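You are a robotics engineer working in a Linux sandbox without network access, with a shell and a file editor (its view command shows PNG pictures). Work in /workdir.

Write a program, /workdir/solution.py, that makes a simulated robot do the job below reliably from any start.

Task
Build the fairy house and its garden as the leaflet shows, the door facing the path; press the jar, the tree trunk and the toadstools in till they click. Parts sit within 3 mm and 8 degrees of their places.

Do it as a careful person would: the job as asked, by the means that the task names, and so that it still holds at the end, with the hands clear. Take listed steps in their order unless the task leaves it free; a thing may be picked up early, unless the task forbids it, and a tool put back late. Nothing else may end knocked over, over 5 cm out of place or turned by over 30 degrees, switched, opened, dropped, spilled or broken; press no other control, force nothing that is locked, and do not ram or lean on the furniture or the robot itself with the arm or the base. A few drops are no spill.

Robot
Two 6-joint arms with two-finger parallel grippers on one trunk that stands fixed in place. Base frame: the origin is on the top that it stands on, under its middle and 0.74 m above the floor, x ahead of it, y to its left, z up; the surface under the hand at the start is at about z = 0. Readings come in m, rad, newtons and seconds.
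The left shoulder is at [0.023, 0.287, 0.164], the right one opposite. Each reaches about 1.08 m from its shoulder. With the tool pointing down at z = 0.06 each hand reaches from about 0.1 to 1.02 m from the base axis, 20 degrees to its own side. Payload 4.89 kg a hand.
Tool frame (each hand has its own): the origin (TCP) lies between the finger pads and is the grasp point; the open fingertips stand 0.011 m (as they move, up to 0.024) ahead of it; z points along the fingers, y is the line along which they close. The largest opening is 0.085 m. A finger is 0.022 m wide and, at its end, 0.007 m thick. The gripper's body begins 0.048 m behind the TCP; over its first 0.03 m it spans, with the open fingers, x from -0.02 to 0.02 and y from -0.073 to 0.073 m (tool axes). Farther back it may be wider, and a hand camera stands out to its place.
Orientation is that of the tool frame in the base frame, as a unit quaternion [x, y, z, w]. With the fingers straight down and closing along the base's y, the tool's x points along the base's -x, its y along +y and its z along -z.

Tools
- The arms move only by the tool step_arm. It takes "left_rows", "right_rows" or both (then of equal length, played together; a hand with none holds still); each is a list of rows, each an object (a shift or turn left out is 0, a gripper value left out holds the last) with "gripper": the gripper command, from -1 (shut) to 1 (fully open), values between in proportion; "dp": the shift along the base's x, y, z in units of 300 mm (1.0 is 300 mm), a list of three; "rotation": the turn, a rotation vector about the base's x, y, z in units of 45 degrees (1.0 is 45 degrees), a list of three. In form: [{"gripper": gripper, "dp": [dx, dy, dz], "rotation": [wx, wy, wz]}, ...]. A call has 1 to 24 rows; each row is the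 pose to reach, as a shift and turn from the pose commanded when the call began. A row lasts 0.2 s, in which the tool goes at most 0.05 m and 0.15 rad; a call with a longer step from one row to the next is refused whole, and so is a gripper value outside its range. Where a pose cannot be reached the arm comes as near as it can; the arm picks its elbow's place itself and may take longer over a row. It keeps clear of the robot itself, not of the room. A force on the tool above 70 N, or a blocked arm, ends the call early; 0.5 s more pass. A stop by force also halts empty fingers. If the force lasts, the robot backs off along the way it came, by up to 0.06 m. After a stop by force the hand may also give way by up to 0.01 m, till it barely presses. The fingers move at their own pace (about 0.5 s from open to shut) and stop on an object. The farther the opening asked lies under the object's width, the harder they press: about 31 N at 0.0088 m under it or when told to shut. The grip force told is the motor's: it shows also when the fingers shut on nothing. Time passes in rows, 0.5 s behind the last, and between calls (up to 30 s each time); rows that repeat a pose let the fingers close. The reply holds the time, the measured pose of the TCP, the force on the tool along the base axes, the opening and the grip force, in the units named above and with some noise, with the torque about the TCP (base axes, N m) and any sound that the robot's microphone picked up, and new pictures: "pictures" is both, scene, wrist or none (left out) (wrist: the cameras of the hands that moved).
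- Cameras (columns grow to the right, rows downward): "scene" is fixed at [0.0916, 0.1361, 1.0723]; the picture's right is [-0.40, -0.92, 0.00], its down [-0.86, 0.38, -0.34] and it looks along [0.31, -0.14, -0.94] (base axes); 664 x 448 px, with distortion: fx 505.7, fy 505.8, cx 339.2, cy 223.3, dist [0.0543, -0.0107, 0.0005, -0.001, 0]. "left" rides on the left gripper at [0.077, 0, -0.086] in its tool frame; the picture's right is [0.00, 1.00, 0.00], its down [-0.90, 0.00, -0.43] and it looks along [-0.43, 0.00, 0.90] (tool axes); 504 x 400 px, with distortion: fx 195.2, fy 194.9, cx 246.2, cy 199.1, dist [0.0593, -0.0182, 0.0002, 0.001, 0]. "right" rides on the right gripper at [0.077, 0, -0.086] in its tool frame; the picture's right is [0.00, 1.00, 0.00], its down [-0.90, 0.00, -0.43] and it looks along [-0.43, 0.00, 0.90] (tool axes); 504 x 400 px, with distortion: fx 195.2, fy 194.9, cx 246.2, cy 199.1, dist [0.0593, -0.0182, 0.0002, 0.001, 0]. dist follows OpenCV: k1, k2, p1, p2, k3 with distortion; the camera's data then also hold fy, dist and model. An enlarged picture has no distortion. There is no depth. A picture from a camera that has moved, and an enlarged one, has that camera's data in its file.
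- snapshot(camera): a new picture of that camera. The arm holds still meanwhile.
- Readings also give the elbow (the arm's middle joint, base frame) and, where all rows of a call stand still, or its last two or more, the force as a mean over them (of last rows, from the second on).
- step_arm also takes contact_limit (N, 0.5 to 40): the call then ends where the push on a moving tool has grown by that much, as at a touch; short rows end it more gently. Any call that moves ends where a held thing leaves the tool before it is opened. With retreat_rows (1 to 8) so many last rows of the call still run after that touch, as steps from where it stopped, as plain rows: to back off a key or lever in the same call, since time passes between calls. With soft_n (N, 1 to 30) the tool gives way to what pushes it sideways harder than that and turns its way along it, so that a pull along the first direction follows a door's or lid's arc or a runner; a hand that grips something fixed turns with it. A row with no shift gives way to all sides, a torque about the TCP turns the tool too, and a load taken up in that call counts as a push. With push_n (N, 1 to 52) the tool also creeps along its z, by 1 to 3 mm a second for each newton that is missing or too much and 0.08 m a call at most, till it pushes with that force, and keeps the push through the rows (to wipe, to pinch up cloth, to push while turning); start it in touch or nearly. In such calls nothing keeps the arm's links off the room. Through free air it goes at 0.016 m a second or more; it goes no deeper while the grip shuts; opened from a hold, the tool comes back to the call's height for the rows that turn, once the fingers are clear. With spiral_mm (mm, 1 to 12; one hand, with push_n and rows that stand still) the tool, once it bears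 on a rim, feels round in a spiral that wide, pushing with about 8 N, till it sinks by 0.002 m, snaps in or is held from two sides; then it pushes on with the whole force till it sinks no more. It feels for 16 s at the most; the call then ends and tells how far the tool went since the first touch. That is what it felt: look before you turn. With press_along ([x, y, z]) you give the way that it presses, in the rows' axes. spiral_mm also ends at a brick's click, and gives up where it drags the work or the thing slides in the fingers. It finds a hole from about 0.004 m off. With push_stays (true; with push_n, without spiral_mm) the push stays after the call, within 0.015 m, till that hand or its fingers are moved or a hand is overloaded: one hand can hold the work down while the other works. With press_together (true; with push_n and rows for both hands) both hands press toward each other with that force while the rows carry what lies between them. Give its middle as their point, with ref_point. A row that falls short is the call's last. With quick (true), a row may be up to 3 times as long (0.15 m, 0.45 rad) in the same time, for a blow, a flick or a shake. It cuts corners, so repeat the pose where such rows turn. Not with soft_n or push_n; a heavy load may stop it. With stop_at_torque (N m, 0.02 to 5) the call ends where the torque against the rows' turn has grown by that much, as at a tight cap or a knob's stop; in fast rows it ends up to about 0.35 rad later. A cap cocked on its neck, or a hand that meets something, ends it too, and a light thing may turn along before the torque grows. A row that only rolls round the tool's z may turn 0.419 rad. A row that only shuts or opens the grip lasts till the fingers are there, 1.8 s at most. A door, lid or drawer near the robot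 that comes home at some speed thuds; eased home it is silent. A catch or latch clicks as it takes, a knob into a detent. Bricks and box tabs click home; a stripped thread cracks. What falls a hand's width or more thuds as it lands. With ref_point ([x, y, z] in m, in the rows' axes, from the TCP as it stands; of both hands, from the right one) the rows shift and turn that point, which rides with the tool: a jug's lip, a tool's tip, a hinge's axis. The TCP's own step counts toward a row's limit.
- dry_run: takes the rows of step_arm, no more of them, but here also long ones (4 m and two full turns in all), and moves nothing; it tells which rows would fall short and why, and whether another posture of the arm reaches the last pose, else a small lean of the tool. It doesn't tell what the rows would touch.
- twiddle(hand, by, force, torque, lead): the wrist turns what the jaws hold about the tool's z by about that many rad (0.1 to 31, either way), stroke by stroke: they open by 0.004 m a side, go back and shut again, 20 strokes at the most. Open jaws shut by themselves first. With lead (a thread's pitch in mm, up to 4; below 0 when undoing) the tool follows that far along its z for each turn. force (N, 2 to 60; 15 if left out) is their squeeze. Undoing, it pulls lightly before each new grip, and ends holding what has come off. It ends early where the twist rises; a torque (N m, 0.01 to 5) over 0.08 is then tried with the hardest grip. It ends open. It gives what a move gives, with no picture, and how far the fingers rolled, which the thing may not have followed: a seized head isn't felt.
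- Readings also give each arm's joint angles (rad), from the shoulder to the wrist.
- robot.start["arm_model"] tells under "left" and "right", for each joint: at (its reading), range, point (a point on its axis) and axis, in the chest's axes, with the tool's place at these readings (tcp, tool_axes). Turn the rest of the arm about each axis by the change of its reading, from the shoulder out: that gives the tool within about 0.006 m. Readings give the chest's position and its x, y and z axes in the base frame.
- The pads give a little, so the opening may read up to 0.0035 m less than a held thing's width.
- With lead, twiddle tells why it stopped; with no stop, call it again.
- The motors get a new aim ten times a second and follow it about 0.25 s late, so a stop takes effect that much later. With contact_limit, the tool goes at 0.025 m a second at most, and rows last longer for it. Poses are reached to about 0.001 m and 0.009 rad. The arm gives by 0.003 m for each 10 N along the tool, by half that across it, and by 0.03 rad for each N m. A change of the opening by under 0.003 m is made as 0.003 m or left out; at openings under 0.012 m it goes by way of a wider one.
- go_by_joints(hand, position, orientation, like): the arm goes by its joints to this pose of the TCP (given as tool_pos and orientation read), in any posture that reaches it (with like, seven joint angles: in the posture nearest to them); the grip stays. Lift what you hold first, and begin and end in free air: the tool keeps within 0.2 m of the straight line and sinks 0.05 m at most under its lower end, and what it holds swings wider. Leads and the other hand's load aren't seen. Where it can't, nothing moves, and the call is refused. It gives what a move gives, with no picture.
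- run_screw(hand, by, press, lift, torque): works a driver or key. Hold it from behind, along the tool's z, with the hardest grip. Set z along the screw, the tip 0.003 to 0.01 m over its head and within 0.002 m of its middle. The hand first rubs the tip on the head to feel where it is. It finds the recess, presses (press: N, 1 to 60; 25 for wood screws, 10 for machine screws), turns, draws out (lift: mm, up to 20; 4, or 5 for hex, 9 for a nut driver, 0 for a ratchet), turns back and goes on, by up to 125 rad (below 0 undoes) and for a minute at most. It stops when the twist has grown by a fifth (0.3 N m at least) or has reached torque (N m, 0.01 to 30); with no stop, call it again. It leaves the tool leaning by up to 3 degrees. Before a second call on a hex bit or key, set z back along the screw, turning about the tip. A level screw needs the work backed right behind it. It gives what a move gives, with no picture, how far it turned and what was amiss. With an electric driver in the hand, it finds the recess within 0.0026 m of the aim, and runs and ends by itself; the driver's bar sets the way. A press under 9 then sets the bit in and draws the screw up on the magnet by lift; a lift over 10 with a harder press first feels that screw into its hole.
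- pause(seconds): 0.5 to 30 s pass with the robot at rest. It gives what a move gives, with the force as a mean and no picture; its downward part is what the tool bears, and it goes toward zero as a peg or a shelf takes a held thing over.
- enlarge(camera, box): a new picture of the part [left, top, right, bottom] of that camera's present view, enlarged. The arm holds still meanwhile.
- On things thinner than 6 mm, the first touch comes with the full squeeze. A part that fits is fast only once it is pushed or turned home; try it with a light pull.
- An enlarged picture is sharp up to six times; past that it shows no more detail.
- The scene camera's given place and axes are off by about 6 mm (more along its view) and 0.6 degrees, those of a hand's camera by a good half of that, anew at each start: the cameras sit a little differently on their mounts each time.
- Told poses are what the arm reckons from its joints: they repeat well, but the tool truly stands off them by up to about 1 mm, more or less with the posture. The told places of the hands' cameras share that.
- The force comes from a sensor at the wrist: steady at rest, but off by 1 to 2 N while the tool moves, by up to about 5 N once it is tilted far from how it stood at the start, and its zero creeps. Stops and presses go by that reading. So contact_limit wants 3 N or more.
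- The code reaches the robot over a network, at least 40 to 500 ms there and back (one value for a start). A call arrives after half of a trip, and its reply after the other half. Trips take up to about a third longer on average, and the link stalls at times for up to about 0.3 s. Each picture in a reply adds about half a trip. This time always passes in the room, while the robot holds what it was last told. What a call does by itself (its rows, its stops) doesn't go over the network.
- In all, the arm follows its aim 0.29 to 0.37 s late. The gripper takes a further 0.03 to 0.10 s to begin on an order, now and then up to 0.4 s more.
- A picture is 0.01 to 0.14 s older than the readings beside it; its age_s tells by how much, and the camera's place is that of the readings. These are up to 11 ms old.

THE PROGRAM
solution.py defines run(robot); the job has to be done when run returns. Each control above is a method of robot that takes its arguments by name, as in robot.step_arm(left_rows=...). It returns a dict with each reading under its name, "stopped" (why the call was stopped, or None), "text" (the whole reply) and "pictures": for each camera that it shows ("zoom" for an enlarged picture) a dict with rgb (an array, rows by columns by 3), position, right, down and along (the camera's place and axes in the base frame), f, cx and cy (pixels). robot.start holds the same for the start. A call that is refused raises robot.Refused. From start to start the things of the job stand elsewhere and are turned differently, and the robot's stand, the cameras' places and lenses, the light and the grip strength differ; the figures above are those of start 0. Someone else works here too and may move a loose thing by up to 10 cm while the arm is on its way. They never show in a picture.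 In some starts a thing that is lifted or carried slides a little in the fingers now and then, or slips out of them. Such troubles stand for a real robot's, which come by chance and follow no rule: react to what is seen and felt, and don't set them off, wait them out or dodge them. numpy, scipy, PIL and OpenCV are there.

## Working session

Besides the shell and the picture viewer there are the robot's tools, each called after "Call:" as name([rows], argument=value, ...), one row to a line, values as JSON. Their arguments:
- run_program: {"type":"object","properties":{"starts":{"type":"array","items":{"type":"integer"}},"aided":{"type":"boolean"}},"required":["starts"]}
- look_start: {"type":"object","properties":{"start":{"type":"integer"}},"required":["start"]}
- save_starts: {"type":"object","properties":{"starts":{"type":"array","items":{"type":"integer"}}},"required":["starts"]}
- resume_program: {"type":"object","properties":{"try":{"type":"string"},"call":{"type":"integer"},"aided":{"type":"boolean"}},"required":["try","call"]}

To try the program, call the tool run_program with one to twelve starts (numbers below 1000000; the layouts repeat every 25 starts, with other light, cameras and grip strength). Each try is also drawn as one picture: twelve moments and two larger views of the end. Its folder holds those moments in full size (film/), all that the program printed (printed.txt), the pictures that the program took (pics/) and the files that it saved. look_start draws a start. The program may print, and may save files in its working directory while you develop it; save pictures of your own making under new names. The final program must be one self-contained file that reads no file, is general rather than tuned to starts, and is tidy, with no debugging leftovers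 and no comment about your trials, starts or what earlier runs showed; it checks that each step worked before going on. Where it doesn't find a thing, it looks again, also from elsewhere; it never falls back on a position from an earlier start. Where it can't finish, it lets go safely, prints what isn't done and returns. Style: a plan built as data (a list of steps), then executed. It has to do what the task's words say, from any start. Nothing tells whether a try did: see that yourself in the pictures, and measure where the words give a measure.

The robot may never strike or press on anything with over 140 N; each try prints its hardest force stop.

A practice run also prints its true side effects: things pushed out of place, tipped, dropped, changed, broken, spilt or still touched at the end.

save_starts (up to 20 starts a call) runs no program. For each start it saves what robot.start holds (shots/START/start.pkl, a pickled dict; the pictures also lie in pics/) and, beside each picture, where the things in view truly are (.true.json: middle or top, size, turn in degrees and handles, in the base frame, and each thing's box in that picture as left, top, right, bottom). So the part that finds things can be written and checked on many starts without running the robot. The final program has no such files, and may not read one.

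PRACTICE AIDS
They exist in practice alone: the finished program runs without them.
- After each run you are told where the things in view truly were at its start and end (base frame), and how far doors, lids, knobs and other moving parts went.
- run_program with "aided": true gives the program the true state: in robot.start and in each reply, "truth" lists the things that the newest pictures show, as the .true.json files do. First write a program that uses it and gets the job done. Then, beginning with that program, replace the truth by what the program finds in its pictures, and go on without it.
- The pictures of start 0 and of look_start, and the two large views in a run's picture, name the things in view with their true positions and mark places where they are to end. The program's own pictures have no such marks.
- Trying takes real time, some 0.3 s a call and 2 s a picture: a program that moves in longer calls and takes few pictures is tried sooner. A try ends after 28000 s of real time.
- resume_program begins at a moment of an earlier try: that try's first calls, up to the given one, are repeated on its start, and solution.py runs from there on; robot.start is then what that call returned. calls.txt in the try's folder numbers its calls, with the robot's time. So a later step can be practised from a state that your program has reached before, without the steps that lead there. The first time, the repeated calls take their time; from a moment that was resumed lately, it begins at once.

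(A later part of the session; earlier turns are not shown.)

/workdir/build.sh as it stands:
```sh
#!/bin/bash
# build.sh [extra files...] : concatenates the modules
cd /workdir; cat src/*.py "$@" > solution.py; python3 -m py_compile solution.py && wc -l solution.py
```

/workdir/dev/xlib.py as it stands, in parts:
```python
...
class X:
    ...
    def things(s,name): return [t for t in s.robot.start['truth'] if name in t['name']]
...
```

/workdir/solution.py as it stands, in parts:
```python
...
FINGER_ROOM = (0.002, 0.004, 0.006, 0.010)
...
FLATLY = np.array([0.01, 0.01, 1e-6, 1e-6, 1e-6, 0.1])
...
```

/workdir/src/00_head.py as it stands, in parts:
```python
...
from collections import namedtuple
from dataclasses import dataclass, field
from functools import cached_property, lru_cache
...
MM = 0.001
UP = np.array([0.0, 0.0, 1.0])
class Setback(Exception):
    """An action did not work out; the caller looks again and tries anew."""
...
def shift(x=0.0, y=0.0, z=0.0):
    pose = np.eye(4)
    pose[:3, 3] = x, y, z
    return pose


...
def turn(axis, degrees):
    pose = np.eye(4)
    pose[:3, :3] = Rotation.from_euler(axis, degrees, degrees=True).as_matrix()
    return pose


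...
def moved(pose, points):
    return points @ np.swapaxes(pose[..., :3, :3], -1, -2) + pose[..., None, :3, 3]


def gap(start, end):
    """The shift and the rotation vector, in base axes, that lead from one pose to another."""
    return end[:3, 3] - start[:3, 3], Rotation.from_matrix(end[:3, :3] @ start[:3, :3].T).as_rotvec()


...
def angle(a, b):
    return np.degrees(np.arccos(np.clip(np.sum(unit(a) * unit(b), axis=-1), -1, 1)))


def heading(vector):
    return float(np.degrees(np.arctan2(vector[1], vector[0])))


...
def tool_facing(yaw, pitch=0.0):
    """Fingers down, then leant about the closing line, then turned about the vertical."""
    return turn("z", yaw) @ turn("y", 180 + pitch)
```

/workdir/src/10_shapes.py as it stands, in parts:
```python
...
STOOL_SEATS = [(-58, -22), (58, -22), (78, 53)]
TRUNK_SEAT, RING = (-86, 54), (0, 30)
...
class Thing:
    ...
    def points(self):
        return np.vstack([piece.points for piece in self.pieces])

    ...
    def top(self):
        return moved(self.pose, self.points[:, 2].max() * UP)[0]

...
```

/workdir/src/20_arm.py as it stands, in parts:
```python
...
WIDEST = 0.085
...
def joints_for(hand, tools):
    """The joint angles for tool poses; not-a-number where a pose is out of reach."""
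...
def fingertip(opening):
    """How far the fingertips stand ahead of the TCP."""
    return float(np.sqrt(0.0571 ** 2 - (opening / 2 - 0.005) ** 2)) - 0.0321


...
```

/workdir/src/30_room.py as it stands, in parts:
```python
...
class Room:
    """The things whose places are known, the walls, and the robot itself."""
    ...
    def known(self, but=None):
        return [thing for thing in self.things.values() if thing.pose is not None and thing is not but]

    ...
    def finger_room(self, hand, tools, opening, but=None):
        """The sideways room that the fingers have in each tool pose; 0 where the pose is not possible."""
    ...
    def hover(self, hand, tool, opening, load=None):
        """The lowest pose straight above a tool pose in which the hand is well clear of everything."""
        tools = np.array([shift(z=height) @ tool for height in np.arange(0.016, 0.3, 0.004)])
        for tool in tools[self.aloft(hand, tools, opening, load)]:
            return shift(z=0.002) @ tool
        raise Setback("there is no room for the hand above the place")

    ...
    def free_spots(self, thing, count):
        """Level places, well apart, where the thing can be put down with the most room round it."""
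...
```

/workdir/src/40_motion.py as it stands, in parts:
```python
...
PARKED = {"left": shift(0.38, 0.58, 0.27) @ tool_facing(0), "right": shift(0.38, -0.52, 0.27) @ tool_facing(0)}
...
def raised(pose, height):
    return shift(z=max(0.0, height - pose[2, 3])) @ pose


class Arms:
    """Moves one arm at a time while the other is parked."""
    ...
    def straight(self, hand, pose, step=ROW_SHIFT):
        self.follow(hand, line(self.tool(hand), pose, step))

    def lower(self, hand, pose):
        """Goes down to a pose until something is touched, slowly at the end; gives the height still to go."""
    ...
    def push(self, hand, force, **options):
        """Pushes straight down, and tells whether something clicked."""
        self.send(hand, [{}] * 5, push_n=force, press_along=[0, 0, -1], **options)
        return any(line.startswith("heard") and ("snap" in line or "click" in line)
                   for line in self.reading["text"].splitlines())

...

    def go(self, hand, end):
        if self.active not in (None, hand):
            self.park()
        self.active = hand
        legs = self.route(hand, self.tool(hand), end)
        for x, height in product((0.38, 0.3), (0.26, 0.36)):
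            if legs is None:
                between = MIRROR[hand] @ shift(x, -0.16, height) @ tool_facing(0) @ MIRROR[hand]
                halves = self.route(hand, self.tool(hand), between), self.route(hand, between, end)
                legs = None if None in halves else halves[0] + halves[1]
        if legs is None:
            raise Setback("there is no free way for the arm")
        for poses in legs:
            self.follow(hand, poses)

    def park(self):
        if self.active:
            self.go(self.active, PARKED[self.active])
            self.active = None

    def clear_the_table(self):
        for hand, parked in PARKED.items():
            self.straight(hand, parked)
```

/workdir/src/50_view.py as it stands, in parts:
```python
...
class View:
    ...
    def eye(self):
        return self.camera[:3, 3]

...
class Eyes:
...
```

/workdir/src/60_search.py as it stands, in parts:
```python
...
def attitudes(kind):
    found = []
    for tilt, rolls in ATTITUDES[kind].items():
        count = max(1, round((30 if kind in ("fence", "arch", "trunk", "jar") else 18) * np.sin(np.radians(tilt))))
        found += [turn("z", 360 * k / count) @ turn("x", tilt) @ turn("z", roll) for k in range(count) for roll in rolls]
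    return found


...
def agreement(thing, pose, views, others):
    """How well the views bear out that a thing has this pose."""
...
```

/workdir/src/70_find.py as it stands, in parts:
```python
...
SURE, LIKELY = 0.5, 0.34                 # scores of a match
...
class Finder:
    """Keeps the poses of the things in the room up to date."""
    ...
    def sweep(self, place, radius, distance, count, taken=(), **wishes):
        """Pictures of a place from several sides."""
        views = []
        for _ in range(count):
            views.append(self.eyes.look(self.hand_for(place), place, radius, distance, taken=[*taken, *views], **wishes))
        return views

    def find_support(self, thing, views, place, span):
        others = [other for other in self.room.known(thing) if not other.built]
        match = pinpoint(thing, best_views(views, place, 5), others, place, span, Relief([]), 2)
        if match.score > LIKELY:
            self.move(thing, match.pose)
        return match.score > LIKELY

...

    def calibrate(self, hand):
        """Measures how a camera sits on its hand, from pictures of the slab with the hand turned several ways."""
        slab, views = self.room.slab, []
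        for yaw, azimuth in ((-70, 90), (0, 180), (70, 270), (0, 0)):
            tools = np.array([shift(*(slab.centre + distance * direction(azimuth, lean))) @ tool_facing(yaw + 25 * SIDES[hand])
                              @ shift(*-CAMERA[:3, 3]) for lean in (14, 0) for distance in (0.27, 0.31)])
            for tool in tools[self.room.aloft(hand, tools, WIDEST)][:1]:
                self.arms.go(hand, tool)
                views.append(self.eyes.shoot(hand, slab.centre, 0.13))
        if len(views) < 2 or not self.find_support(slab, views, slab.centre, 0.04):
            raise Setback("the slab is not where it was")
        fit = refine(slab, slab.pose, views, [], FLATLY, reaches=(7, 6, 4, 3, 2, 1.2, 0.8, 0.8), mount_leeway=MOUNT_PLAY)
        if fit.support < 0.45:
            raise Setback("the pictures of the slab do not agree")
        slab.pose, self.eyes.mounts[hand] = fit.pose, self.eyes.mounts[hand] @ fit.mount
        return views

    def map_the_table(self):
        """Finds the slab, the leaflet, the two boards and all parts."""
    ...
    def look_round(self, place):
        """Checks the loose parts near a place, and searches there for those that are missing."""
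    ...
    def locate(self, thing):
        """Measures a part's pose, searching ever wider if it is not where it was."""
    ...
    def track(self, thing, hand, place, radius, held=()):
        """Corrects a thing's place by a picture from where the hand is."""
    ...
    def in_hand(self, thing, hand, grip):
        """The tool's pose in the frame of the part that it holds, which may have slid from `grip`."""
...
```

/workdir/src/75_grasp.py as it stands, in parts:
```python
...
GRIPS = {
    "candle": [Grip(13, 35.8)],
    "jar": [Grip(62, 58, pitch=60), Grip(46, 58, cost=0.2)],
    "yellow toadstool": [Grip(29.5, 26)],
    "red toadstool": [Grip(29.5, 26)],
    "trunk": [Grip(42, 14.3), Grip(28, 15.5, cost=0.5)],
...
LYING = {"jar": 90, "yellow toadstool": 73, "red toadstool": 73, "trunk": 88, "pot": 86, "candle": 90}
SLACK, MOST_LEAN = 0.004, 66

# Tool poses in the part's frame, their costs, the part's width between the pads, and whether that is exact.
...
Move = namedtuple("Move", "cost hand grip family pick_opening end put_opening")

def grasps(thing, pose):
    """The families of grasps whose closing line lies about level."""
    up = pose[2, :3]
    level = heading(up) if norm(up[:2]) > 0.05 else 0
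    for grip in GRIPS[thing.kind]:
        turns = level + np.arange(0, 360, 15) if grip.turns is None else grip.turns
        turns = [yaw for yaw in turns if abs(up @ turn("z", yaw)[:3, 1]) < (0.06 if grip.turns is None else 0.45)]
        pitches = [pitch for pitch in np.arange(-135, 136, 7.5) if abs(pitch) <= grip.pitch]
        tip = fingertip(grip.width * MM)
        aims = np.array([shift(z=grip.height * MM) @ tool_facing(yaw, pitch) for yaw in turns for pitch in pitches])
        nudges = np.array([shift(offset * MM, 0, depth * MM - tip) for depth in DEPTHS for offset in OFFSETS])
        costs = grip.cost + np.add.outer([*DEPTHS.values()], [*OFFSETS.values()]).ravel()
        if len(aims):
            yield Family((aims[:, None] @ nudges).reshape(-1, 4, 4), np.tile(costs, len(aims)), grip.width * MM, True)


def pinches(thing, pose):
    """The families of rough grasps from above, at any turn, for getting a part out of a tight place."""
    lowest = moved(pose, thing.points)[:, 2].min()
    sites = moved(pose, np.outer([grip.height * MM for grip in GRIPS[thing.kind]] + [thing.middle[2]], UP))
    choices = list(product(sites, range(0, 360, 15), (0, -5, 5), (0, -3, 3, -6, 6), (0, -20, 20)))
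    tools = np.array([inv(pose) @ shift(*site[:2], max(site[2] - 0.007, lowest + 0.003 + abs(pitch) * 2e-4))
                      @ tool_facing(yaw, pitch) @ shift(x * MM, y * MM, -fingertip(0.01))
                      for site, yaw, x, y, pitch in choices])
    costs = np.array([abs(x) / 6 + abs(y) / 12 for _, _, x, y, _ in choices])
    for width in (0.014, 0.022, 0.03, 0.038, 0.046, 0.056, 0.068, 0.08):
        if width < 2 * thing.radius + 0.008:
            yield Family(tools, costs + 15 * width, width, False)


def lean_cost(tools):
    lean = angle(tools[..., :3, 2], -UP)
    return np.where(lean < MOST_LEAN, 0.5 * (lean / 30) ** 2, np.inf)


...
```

```bash
cd /workdir && python3 - <<'EOF'
p='src/75_grasp.py'; s=open(p).read()
a=s.index('def lean_cost')
s=s[:a]+'''def lean_cost(ups, tools):
    """The cost of each tool pose (rows) for each way that may be up in the part's frame (columns)."""
    lean, sideways = np.degrees(np.arccos(np.clip(-tools[:, :3, 2] @ ups.T, -1, 1))), np.abs(tools[:, :3, 1] @ ups.T)
    return np.where((lean < MOST_LEAN) & (sideways < 0.45), 0.5 * (lean / 30) ** 2 + 10 * sideways, np.inf)


def tightness(room):
    return np.interp(room, (0, *FINGER_ROOM), (1e3, 2, 0.8, 0.3, 0))


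class Planner:
    """Chooses a hand and a grasp.  With some `whim` it tries other choices than last time."""

    def __init__(self, arms):
        self.arms, self.room = arms, arms.room
        self.random = np.random.default_rng(0)
        self.whim = 0.0

    def best_move(self, thing, start, ends, families):
        """The best way of taking a part from one pose to any of some others; None if there is none."""
        best, ends = None, np.array(ends).reshape(-1, 4, 4)
        ups, which = np.unique(ends[:, 2, :3].round(4), axis=0, return_inverse=True)
        for family in families if len(ends) else ():
            costs = family.costs + self.whim * self.random.random(len(family.costs))
            costs = costs[:, None] + lean_cost(start[None, 2, :3], family.tools) + lean_cost(ups, family.tools)
            least = costs.min(axis=1)
            costs[costs > least[:, None] + 2] = np.inf
            order = np.argsort(least)[:np.isfinite(least).sum()]
            for batch, hand in product(np.array_split(order, len(order) * max(len(ends) // max(len(ups), 1), 8) // 1500 + 1), PARKED):
                if len(batch) == 0 or best and least[batch[0]] + 0.3 > best.cost:
                    break
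                move = self.best_of(thing, hand, start, ends, family, family.tools[batch], costs[batch][:, which.ravel()])
                best = move if move and (best is None or move.cost < best.cost) else best
        return best

    def best_of(self, thing, hand, start, ends, family, grips, costs):
        opening = family.width + SLACK
        pick_room = self.room.finger_room(hand, start @ grips, opening, thing if family.exact else None)
        rows, columns = np.nonzero(np.isfinite(costs) & (pick_room > 0)[:, None])
        if len(rows) == 0:
            return None
        puts = ends[columns] @ grips[rows]
        put_room = self.room.finger_room(hand, puts, opening, thing)
        first, last = joints_for(hand, start @ grips[rows]), joints_for(hand, puts)
        effort = np.nan_to_num(0.15 * norm(last - first, axis=1) + 0.02 * (first[:, 5] ** 2 + last[:, 5] ** 2))
        total = costs[rows, columns] + tightness(pick_room[rows]) + tightness(put_room) + effort + 0.2 * (hand != self.arms.active)
        best = total.argmin()
        if put_room[best] == 0:
            return None
        pick_opening, put_opening = (min(opening + room, WIDEST) for room in (pick_room[rows[best]], put_room[best]))
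        return Move(total[best], hand, grips[rows[best]], family, pick_opening, ends[columns[best]], put_opening)

    def rests(self, thing, attitudes, turns=range(0, 360, 30)):
        """Poses in which a part rests on a free spot in one of these attitudes."""
        centred = [shift(*-moved(attitude, thing.middle)[0]) @ attitude for attitude in attitudes]
        resting = [shift(z=-moved(attitude, thing.points)[:, 2].min()) @ attitude for attitude in centred]
        return [shift(*spot) @ turn("z", yaw) @ attitude
                for spot in self.room.free_spots(thing, 6) for yaw in turns for attitude in resting]

    def plan(self, thing, goals):
        """The move to a goal or, failing that, to a pose from which there is a better way on."""
        def move_to(ends, start=thing.pose):
            return self.best_move(thing, start, ends, grasps(thing, start))

        move = move_to(goals)
        if move is None and thing.kind in LYING:
            rolls = closing_turns(thing.pose, None)
            stops = self.rests(thing, [turn("y", -LYING[thing.kind]) @ turn("z", -roll) for roll in rolls])
            for _ in range(8):
                move = move_to(stops)
                if move is None or move_to(goals, move.end):
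                    break
                stops = [stop for stop in stops if norm(stop[:3, 2:] - move.end[:3, 2:]) > 0.001]
        if move is None and thing.kind == "bird":
            move = move_to([goals[0] @ turn("z", yaw) for yaw in ANY_TURN])
        move = move or self.best_move(thing, thing.pose, self.rests(thing, [thing.pose], range(0, 360, 90)), pinches(thing, thing.pose))
        if move is None:
            raise Setback(f"the fingers cannot get at the {thing.name}")
        return move


'''
a=s.index('def grasps'); b=s.index('        pitches =')
s=s[:a]+'''def closing_turns(pose, choice):
    """The turns about a part's axis, out of a choice or else any, at which the closing line lies about level."""
    up = pose[2, :3]
    turns = (heading(up) if norm(up[:2]) > 0.01 else 0) + np.array(ANY_TURN) if choice is None else choice
    return [yaw for yaw in turns if abs(up @ turn("z", yaw)[:3, 1]) < (0.06 if choice is None else 0.45)]


def grasps(thing, pose):
    """The families of exact grasps for a part in a pose."""
    for grip in GRIPS[thing.kind]:
        turns = closing_turns(pose, grip.turns)
'''+s[b:]
s=s.replace("SLACK, MOST_LEAN = 0.004, 66","SLACK, MOST_LEAN = 0.004, 66\nANY_TURN = range(0, 360, 15)").replace("product(sites, range(0, 360, 15),","product(sites, ANY_TURN,")
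open(p,'w').write(s)
p='src/00_head.py'; s=open(p).read()
s=s.replace("from dataclasses import dataclass, field","from contextlib import suppress\nfrom dataclasses import dataclass, replace")
open(p,'w').write(s)
EOF
cat > src/80_handle.py <<'EOF'
# ---------------------------------------------------------------- picking up, putting down and pressing

LIGHT_PUSH, CLICK_PUSH, FINGERTIP_PUSH = 8, 26, 36


class Hands:
    def __init__(self, finder):
        self.finder, self.arms, self.room = finder, finder.arms, finder.room

    def approach(self, hand, tool, opening):
        """Sets the fingers and brings the hand to hover over a pose."""
        self.arms.take(hand)
        self.arms.grip(hand, opening)
        self.arms.go(hand, self.room.hover(hand, tool, opening, self.arms.load))

    def line_up(self, hand, tool):
        self.arms.straight(hand, raised(tool, self.arms.tool(hand)[2, 3]))

    def rise(self, hand):
        tool = self.arms.tool(hand)
        self.arms.straight(hand, self.room.hover(hand, tool, self.arms.opening(hand), self.arms.load), 0.012)

    def pick_up(self, thing, move):
        hand, family = move.hand, move.family
        self.approach(hand, thing.pose @ move.grip, move.pick_opening)
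        self.finder.track(thing, hand, thing.centre, thing.radius + 0.015)
        self.line_up(hand, thing.pose @ move.grip)
        if self.arms.lower(hand, thing.pose @ move.grip) > 0.002:
            raise Setback(f"the fingers met something on their way to the {thing.name}")
        self.arms.grip(hand, 0)
        width = self.arms.opening(hand)
        if not (family.width - 0.004 < width < family.width + 0.0025 if family.exact else width > 0.003):
            self.arms.grip(hand, move.pick_opening)
            raise Setback(f"the fingers did not close on the {thing.name} as planned")
        self.hold(thing, move.grip)

    def hold(self, thing, grip):
        self.room.held, thing.pose, thing.built = thing, None, False
        self.arms.load = moved(inv(grip), thing.points[::max(1, len(thing.points) // 250)])

    def let_go(self, thing, hand, grip, opening):
        self.arms.grip(hand, opening)
        thing.pose, self.room.held, self.arms.load = self.arms.tool(hand) @ inv(grip), None, None
        self.rise(hand)

    def transfer(self, thing, move, seat):
        """Carries out a move.  `seat` is the step of the plan, if the move ends in the part's seat."""
        hand, start = move.hand, thing.pose
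        self.pick_up(thing, move)
        try:
            self.rise(hand)
            grip = self.seat(thing, move, seat) if seat else self.set_down(thing, move, move.end)
        except Setback:
            if self.arms.opening(hand) < 0.003:
                thing.lost_at, self.room.held, self.arms.load = self.arms.tool(hand)[:3, 3] * (1, 1, 0), None, None
            else:
                self.let_go(thing, hand, self.set_down(thing, move, start, False), move.pick_opening)
            raise
        self.let_go(thing, hand, grip, move.put_opening)

    def bring(self, thing, move, end, grip, measure):
        """Hovers with a part over a pose, and gives the grip as it is by then."""
        for _ in range(2):
            self.arms.go(move.hand, self.room.hover(move.hand, end @ grip, move.put_opening, self.arms.load))
            if self.arms.opening(move.hand) < 0.003:
                raise Setback(f"the {thing.name} has slipped out of the fingers")
            if not measure:
                break
            before, grip = grip, self.finder.in_hand(thing, move.hand, grip)
            self.hold(thing, grip)
            if norm(moved(inv(grip), thing.points) - moved(inv(before), thing.points), axis=1).max() < 0.004:
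                break
        return grip

    def set_down(self, thing, move, end, measure=True):
        grip = self.bring(thing, move, end, move.grip, measure and move.family.exact)
        self.line_up(move.hand, end @ grip)
        self.arms.lower(move.hand, shift(z=-0.001) @ end @ grip)
        return grip

    def seat(self, thing, move, step):
        """Puts a part into its seat, feeling for the hole if need be, and gives the grip."""
        hand, grip, slab, host = move.hand, move.grip, self.room.slab, self.room.things[step.host]
        on_slab = inv(slab.pose) @ move.end
        for _ in range(3):
            grip = self.bring(thing, move, slab.pose @ on_slab, grip, True)
            held = [replace(thing, pose=self.arms.tool(hand) @ inv(grip))]
            self.finder.track(host, hand, (slab.pose @ on_slab)[:3, 3], 0.09 if host is slab else host.radius + 0.015, held)
            end = slab.pose @ on_slab
            end[:2, 3] = end[:2, 3] if host is slab else host.top[:2]
            target = end @ grip
            if not self.room.finger_room(hand, target[None], move.family.width)[0]:
                raise Setback(f"the {thing.name} has slid too far for its seat")
            self.line_up(hand, target)
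            short = self.arms.lower(hand, shift(z=-0.001) @ target)
            if step.clicks:
                thing.clicked = self.arms.push(hand, CLICK_PUSH, spiral_mm=3) or self.arms.push(hand, CLICK_PUSH)
            elif short > 0.004:
                self.arms.push(hand, LIGHT_PUSH, spiral_mm=3)
            if thing.clicked or self.arms.tool(hand)[2, 3] - target[2, 3] < 0.0055:
                return grip
            self.rise(hand)
        raise Setback(f"the {thing.name} does not go into its seat")

    def press_home(self, thing):
        """Presses on top of a part with the shut fingertips."""
        tools = np.array([shift(*thing.top) @ tool_facing(yaw, pitch) @ shift(z=-fingertip(0))
                          for pitch in (0, -15, 15) for yaw in sorted(range(-180, 180, 15), key=abs)])
        for hand in sorted(PARKED, key=lambda hand: hand != self.arms.active):
            for tool in tools[self.room.finger_room(hand, shift(z=-0.008) @ tools, 0, thing) > 0][:1]:
                self.approach(hand, tool, 0)
                if self.arms.lower(hand, shift(z=-0.002) @ tool) > 0.007:
                    raise Setback(f"the fingers met something on their way to the {thing.name}")
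                self.arms.push(hand, FINGERTIP_PUSH)
                thing.clicked = True
                return self.rise(hand)
        raise Setback(f"the fingers cannot press on the {thing.name}")


EOF
cat > src/90_plan.py <<'EOF'
# ---------------------------------------------------------------- the plan

# A step: the part, its seat on the slab (millimetres, degrees), what it sits on, and whether it clicks in.
Step = namedtuple("Step", "name kind at height yaw host clicks", defaults=(0, "slab", False))
PLAN = [
    Step("candle", "candle", RING, 28.5),
    Step("jar", "jar", RING, 22, clicks=True),
    Step("yellow toadstool", "yellow toadstool", STOOL_SEATS[0], 11, clicks=True),
    Step("front red toadstool", "red toadstool", STOOL_SEATS[1], 11, clicks=True),
    Step("back red toadstool", "red toadstool", STOOL_SEATS[2], 11, clicks=True),
    Step("tree trunk", "trunk", TRUNK_SEAT, 11, clicks=True),
    Step("tree crown", "crown", TRUNK_SEAT, 62, host="tree trunk"),
    Step("bird", "bird", TRUNK_SEAT, 89, host="tree crown"),
    Step("roof", "roof", RING, 92, host="jar"),
    Step("chimney pot", "pot", RING, 131, host="roof"),
    Step("left side fence", "fence", (-107, -14), 11, 90),
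    Step("left front fence", "fence", (-72, -68), 11),
    Step("right front fence", "fence", (72, -68), 11),
    Step("right side fence", "fence", (107, -14), 11, 90),
    Step("arch", "arch", (0, -68), 11),
]
SAME_TURNS = {"jar": (0,), "bird": (0,), "fence": (0, 180), "arch": (0, 180)}
NEAR_ENOUGH, STRAIGHT_ENOUGH = 0.003, 8
ATTEMPTS = 12


class Builder:
    def __init__(self, robot):
        supports = [Thing("slab", "slab"), Thing("leaflet", "leaflet"), Thing("left board", "board"), Thing("right board", "board")]
        self.room = Room(supports + [Thing(step.name, step.kind) for step in PLAN])
        self.arms = Arms(robot, self.room)
        self.finder = Finder(Eyes(robot, self.arms))
        self.planner, self.hands = Planner(self.arms), Hands(self.finder)

    def seats(self, step):
        seat = self.room.slab.pose @ shift(*np.r_[step.at, step.height] * MM) @ turn("z", step.yaw)
        return [seat @ turn("z", yaw) for yaw in SAME_TURNS.get(step.kind, ANY_TURN)]

    def misfit(self, step):
        """How a part stands off its seat: the shift of its middle, and the angle."""
        thing, seats = self.room.things[step.name], self.seats(step)
        turned = min(np.degrees(norm(gap(seat, thing.pose)[1])) for seat in seats)
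        off = turned if step.kind in SAME_TURNS else angle(thing.pose[:3, 2], UP)
        return thing.centre - moved(seats[0], thing.middle)[0], off if thing.facing_known else 180

    def advance(self, step, strictness):
        """Looks at a part and does the next thing that it needs; tells whether it was found in its seat."""
        thing = self.room.things[step.name]
        self.finder.locate(thing)
        offset, turned = self.misfit(step)
        if norm(offset) < strictness * NEAR_ENOUGH and turned < strictness * STRAIGHT_ENOUGH and thing.clicked == step.clicks:
            thing.built = True
        elif step.clicks and norm(offset[:2]) < NEAR_ENOUGH and abs(offset[2]) < 0.011 and turned < STRAIGHT_ENOUGH:
            self.hands.press_home(thing)
        else:
            thing.clicked = False
            seats = self.seats(step)
            move = self.planner.plan(thing, seats if thing.facing_known else self.planner.rests(thing, [np.eye(4)]))
            self.hands.transfer(thing, move, step if norm(move.end[:3, 3] - seats[0][:3, 3]) < MM else None)
        return thing.built

    def build(self, step):
        self.room.things[step.name].built, self.planner.whim = False, 0.0
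        for attempt in range(ATTEMPTS):
            try:
                if self.advance(step, 0.75 if attempt < 4 else 1):
                    return
            except Setback as setback:
                print(f"{step.name}: {setback}; trying again")
                self.planner.whim += 0.4
                self.recover(step)
        raise Setback(f"the {step.name} could not be put in its place")

    def recover(self, step):
        """Gets the hand clear and checks what else may have moved."""
        thing = self.room.things[step.name]
        with suppress(Setback):
            self.hands.get_clear()
            self.finder.check_slab()
            self.finder.look_round(thing.lost_at if thing.pose is None else thing.centre)

    def prepare(self):
        self.arms.clear_the_table()
        for attempts_left in (2, 1, 0):
            try:
                return self.finder.map_the_table()
            except Setback:
                if not attempts_left:
                    raise

    def inspect(self):
        """The steps whose parts no longer seem to sit in their places."""
        views = self.finder.check_slab()
        parts = [(step, self.room.things[step.name]) for step in PLAN if step.kind != "candle"]
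        return [step for step, part in parts if agreement(part, part.pose, views, self.room.known(part)) < LIKELY]


def run(robot):
    builder = Builder(robot)
    try:
        builder.prepare()
        for step in PLAN:
            builder.build(step)
        for step in builder.inspect():
            builder.build(step)
        print("The fairy house and its garden are built.")
    except Setback as setback:
        print(f"Stopped: {setback}. Not done:", ", ".join(part.name for part in builder.room.parts if not part.built))
    with suppress(Setback):
        builder.hands.get_clear()
        builder.arms.park()
EOF
python3 - <<'EOF'
p='/workdir/src/40_motion.py'; s=open(p).read()
s=s.replace('''    def go(self, hand, end):
        if self.active not in (None, hand):
            self.park()
        self.active = hand
''','''    def take(self, hand):
        if self.active not in (None, hand):
            self.park()
        self.active = hand

    def go(self, hand, end):
        self.take(hand)
''')
open(p,'w').write(s)
p='/workdir/src/80_handle.py'; s=open(p).read()
s=s.replace('''    def pick_up(self''','''    def get_clear(self):
        """After a setback: puts down what the hand may still hold, right where it is, and lifts the hand."""
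        hand, thing = self.arms.active, self.room.held
        if thing:
            tool = self.arms.tool(hand)
            self.arms.lower(hand, shift(z=-moved(tool, self.arms.load)[:, 2].min()) @ tool)
            self.arms.grip(hand, min(self.arms.opening(hand) + 0.008, WIDEST))
            thing.lost_at, self.room.held, self.arms.load = tool[:3, 3] * (1, 1, 0), None, None
        if hand:
            self.rise(hand)

    def pick_up(self''')
open(p,'w').write(s)
p='/workdir/src/70_find.py'; s=open(p).read()
s=s.replace('''    def calibrate(self, hand):''','''    def check_slab(self):
        """Measures the slab's pose anew, and gives the pictures."""
        slab = self.room.slab
        views = self.sweep(slab.centre + 0.02 * UP, 0.15, 0.32, 3)
        fit = refine(slab, slab.pose, views, self.room.known(slab), FLATLY)
        if fit.support > 0.45:
            self.move(slab, fit.pose)
        elif not self.find_support(slab, views, slab.centre, 0.13):
            raise Setback("the slab is not to be seen")
        return views

    def calibrate(self, hand):''')
open(p,'w').write(s)
EOF
cat > dev/rec.py <<'EOF'


# ---- dev only: recording
import pickle, time, traceback
REC=[]; STATE={'robot':None,'tag':'','truth':None,'b':None}
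def log(*a):
    b=STATE['b']; print('%6.1f'%b.arms.reading['t'],*a,file=LOG,flush=True)
def V6(T): return np.r_[T[:3,3]*1000,np.degrees(cv2.Rodrigues(T[:3,:3])[0][:,0])].round(1).tolist()
def desc(th,pose=None):
    pose=th.pose if pose is None else pose
    if pose is None: return 'None'
    return '%s tilt %.0f dir %.0f yaw %.0f'%((moved(pose,th.middle)[0]*1000).round(1).tolist(),angle(pose[:3,2],UP),heading(pose[:3,2]),heading(pose[:3,0]))
KINDS={'garden slab':'slab','small electric candle':'candle','spotted roof':'roof','chimney pot':'pot','tree crown':'crown','little bird':'bird','picket fence':'fence','garden arch':'arch','cottage jar':'jar','tree trunk':'trunk','toadstool':'red toadstool'}
def truth_things(truth):
    out=[]
    for t in truth:
        if t['name'] in KINDS:
            th=Thing(KINDS[t['name']],KINDS[t['name']]); R=turn('z',float(t['yaw']))@turn('x',float(t['tilt'])); th.pose=shift(*t['centre'])@R@shift(*-th.middle); out.append(th)
    return out
def vs_truth(th,pose=None):
    pose=th.pose if pose is None else pose
    if pose is None or not STATE['truth']: return ''
    c=moved(pose,th.middle)[0]; L=[t for t in STATE['truth'] if KINDS.get(t['name'],'').split()[-1:]==th.kind.split()[-1:]]
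    if not L: return '| not in truth'
    t=min(L,key=lambda t:norm(c-t['centre'])); return '| err %s true tilt %s yaw %s'%(((c-t['centre'])*1000).round(1).tolist(),t['tilt'],t['yaw'])
class Spy:
    def __init__(s,r): s.r=r; s.start=r.start; s.Refused=r.Refused; s.n=0
    def enlarge(s,**k):
        s.n+=1; o=s.r.enlarge(**k); STATE['truth']=o.get('truth'); return o
    def step_arm(s,**k):
        s.n+=1; o=s.r.step_arm(**k); h='left' if 'left_rows' in k else 'right'
        extra=[l[:110] for l in o.get('text','').split('\n') if l.startswith(('heard','the ')) ]
        if o['stopped'] or extra or 'push_n' in k: print('%6.1f'%o['t'],'   #%d'%s.n,{a:b for a,b in k.items() if 'rows' not in a and a!='press_along'},np.round(np.array(o[h+'_tool_pos'])*1000,1).tolist(),o[h+'_force'],o[h+'_width'],(o['stopped'] or '')[8:85],extra,file=LOG,flush=True)
        return o
def wrap(cls,name,before=None,after=None):
    f=getattr(cls,name)
    def g(self,*a,**k):
        old=STATE['tag']; STATE['tag']=name+' '+(a[0].name if a and hasattr(a[0],'name') else '') if name not in('shoot','lower','grip') else old
        if before: before(self,*a,**k)
        try: r=f(self,*a,**k)
        except Setback as e: log('  !',name,e); raise
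        finally: STATE['tag']=old
        if after: after(self,r,*a,**k)
        return r
    setattr(cls,name,g)
def _shot(self,v,*a,**k):
    REC.append(dict(tag=STATE['tag'],hand=v.hand,png=cv2.imencode('.png',v.rgb)[1].tobytes(),f=v.focal,middle=v.middle,told=v.told,camera=v.camera,tool=v.tool,opening=v.opening,truth=STATE['truth'],t=self.arms.reading['t'],n=self.robot.n,things=[(t.name,t.kind,None if t.pose is None else t.pose.copy()) for t in self.room.things.values()]))
wrap(Eyes,'shoot',after=_shot)
LAST={}
_pin,_ref=pinpoint,refine
def pinpoint(*a,**k):
    m=_pin(*a,**k); LAST['score']=m.score
    if STATE['tag'].startswith(('search','find_support')): log('    hunch',a[0].kind,'%.2f'%m.score,desc(a[0],m.pose) if m.pose is not None else None)
    return m
def refine(*a,**k):
    f=_ref(*a,**k); LAST['support']=f.support; LAST['fit']=f; LAST['from']=a[1]; return f
wrap(Finder,'examine',after=lambda s,r,th:log('examine',th.name,'pic',len(REC),'%.2f'%LAST['score'],desc(th),th.facing_known,vs_truth(th)))
wrap(Finder,'track',after=lambda s,r,th,*a:log('track',th.name,'pic',len(REC),'sup %.2f'%LAST['support'],'moved',((th.centre-moved(LAST['from'],th.middle)[0])*1000).round(1).tolist(),vs_truth(th)))
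wrap(Finder,'in_hand',after=lambda s,r,th,h,g:log('in_hand',th.name,'pic',len(REC),'sup %.2f'%LAST['support'],'foot moved',((inv(r)-inv(g))[:3,3]*1000).round(1).tolist(),'rot',V6(inv(r)@g)[3:],vs_truth(th,s.arms.tool(h)@inv(r))))
wrap(Finder,'calibrate',after=lambda s,r,h:log('calibrate',h,len(r),'sup %.2f'%LAST['support'],V6(s.eyes.mounts[h]),desc(s.room.slab),vs_truth(s.room.slab)))
for _n in('search','find_support','find_slab','look_round','search_everywhere'): wrap(Finder,_n)
wrap(Finder,'check_slab',after=lambda s,r:log('check_slab','sup %.2f'%LAST['support'],desc(s.room.slab),vs_truth(s.room.slab)))
wrap(Finder,'map_the_table',after=lambda s,r:[log('mapped',t.name,desc(t)) for t in s.room.things.values()])
wrap(Planner,'plan',after=lambda s,m,th,g:log('PLAN',th.name,'#%d'%s.arms.robot.n,m.hand,'cost %.1f'%m.cost,'w %.0f'%(m.family.width*1000),'exact' if m.family.exact else 'PINCH','open %.0f/%.0f'%(m.pick_opening*1000,m.put_opening*1000),'lean %.0f/%.0f'%tuple(angle((p@m.grip)[:3,2],-UP) for p in(th.pose,m.end)),'to',desc(th,m.end)))
wrap(Arms,'lower',after=lambda s,r,h,p:log('  lower short %.1f'%(r*1000)))
wrap(Hands,'pick_up',after=lambda s,r,th,m:log('  holding %.1f'%(s.arms.opening(m.hand)*1000)))
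wrap(Hands,'press_home',before=lambda s,th:log('PRESS',th.name))
wrap(Builder,'build',after=lambda s,r,st:log('BUILT',st.name,(s.misfit(st)[0]*1000).round(1).tolist(),'%.1f'%s.misfit(st)[1],'cpu %.0f'%time.process_time()))
wrap(Builder,'inspect',after=lambda s,r:log('inspect',[x.name for x in r]))
_init=Builder.__init__
def _i(self,robot): _init(self,robot); STATE['b']=self
Builder.__init__=_i
_run=run
def run(robot):
    global LOG
    LOG=open('log.txt','w')
    try: _run(Spy(robot))
    except Exception: traceback.print_exc(); print(traceback.format_exc(),file=LOG)
    finally: LOG.close(); pickle.dump(dict(rec=REC,truth=robot.start.get('truth')),open('rec.pkl','wb')); print(len(REC),'pictures, t',STATE['b'].arms.reading['t'],'cpu %.0f'%time.process_time())
EOF
./build.sh dev/rec.py
```

```text
1772 solution.py
```

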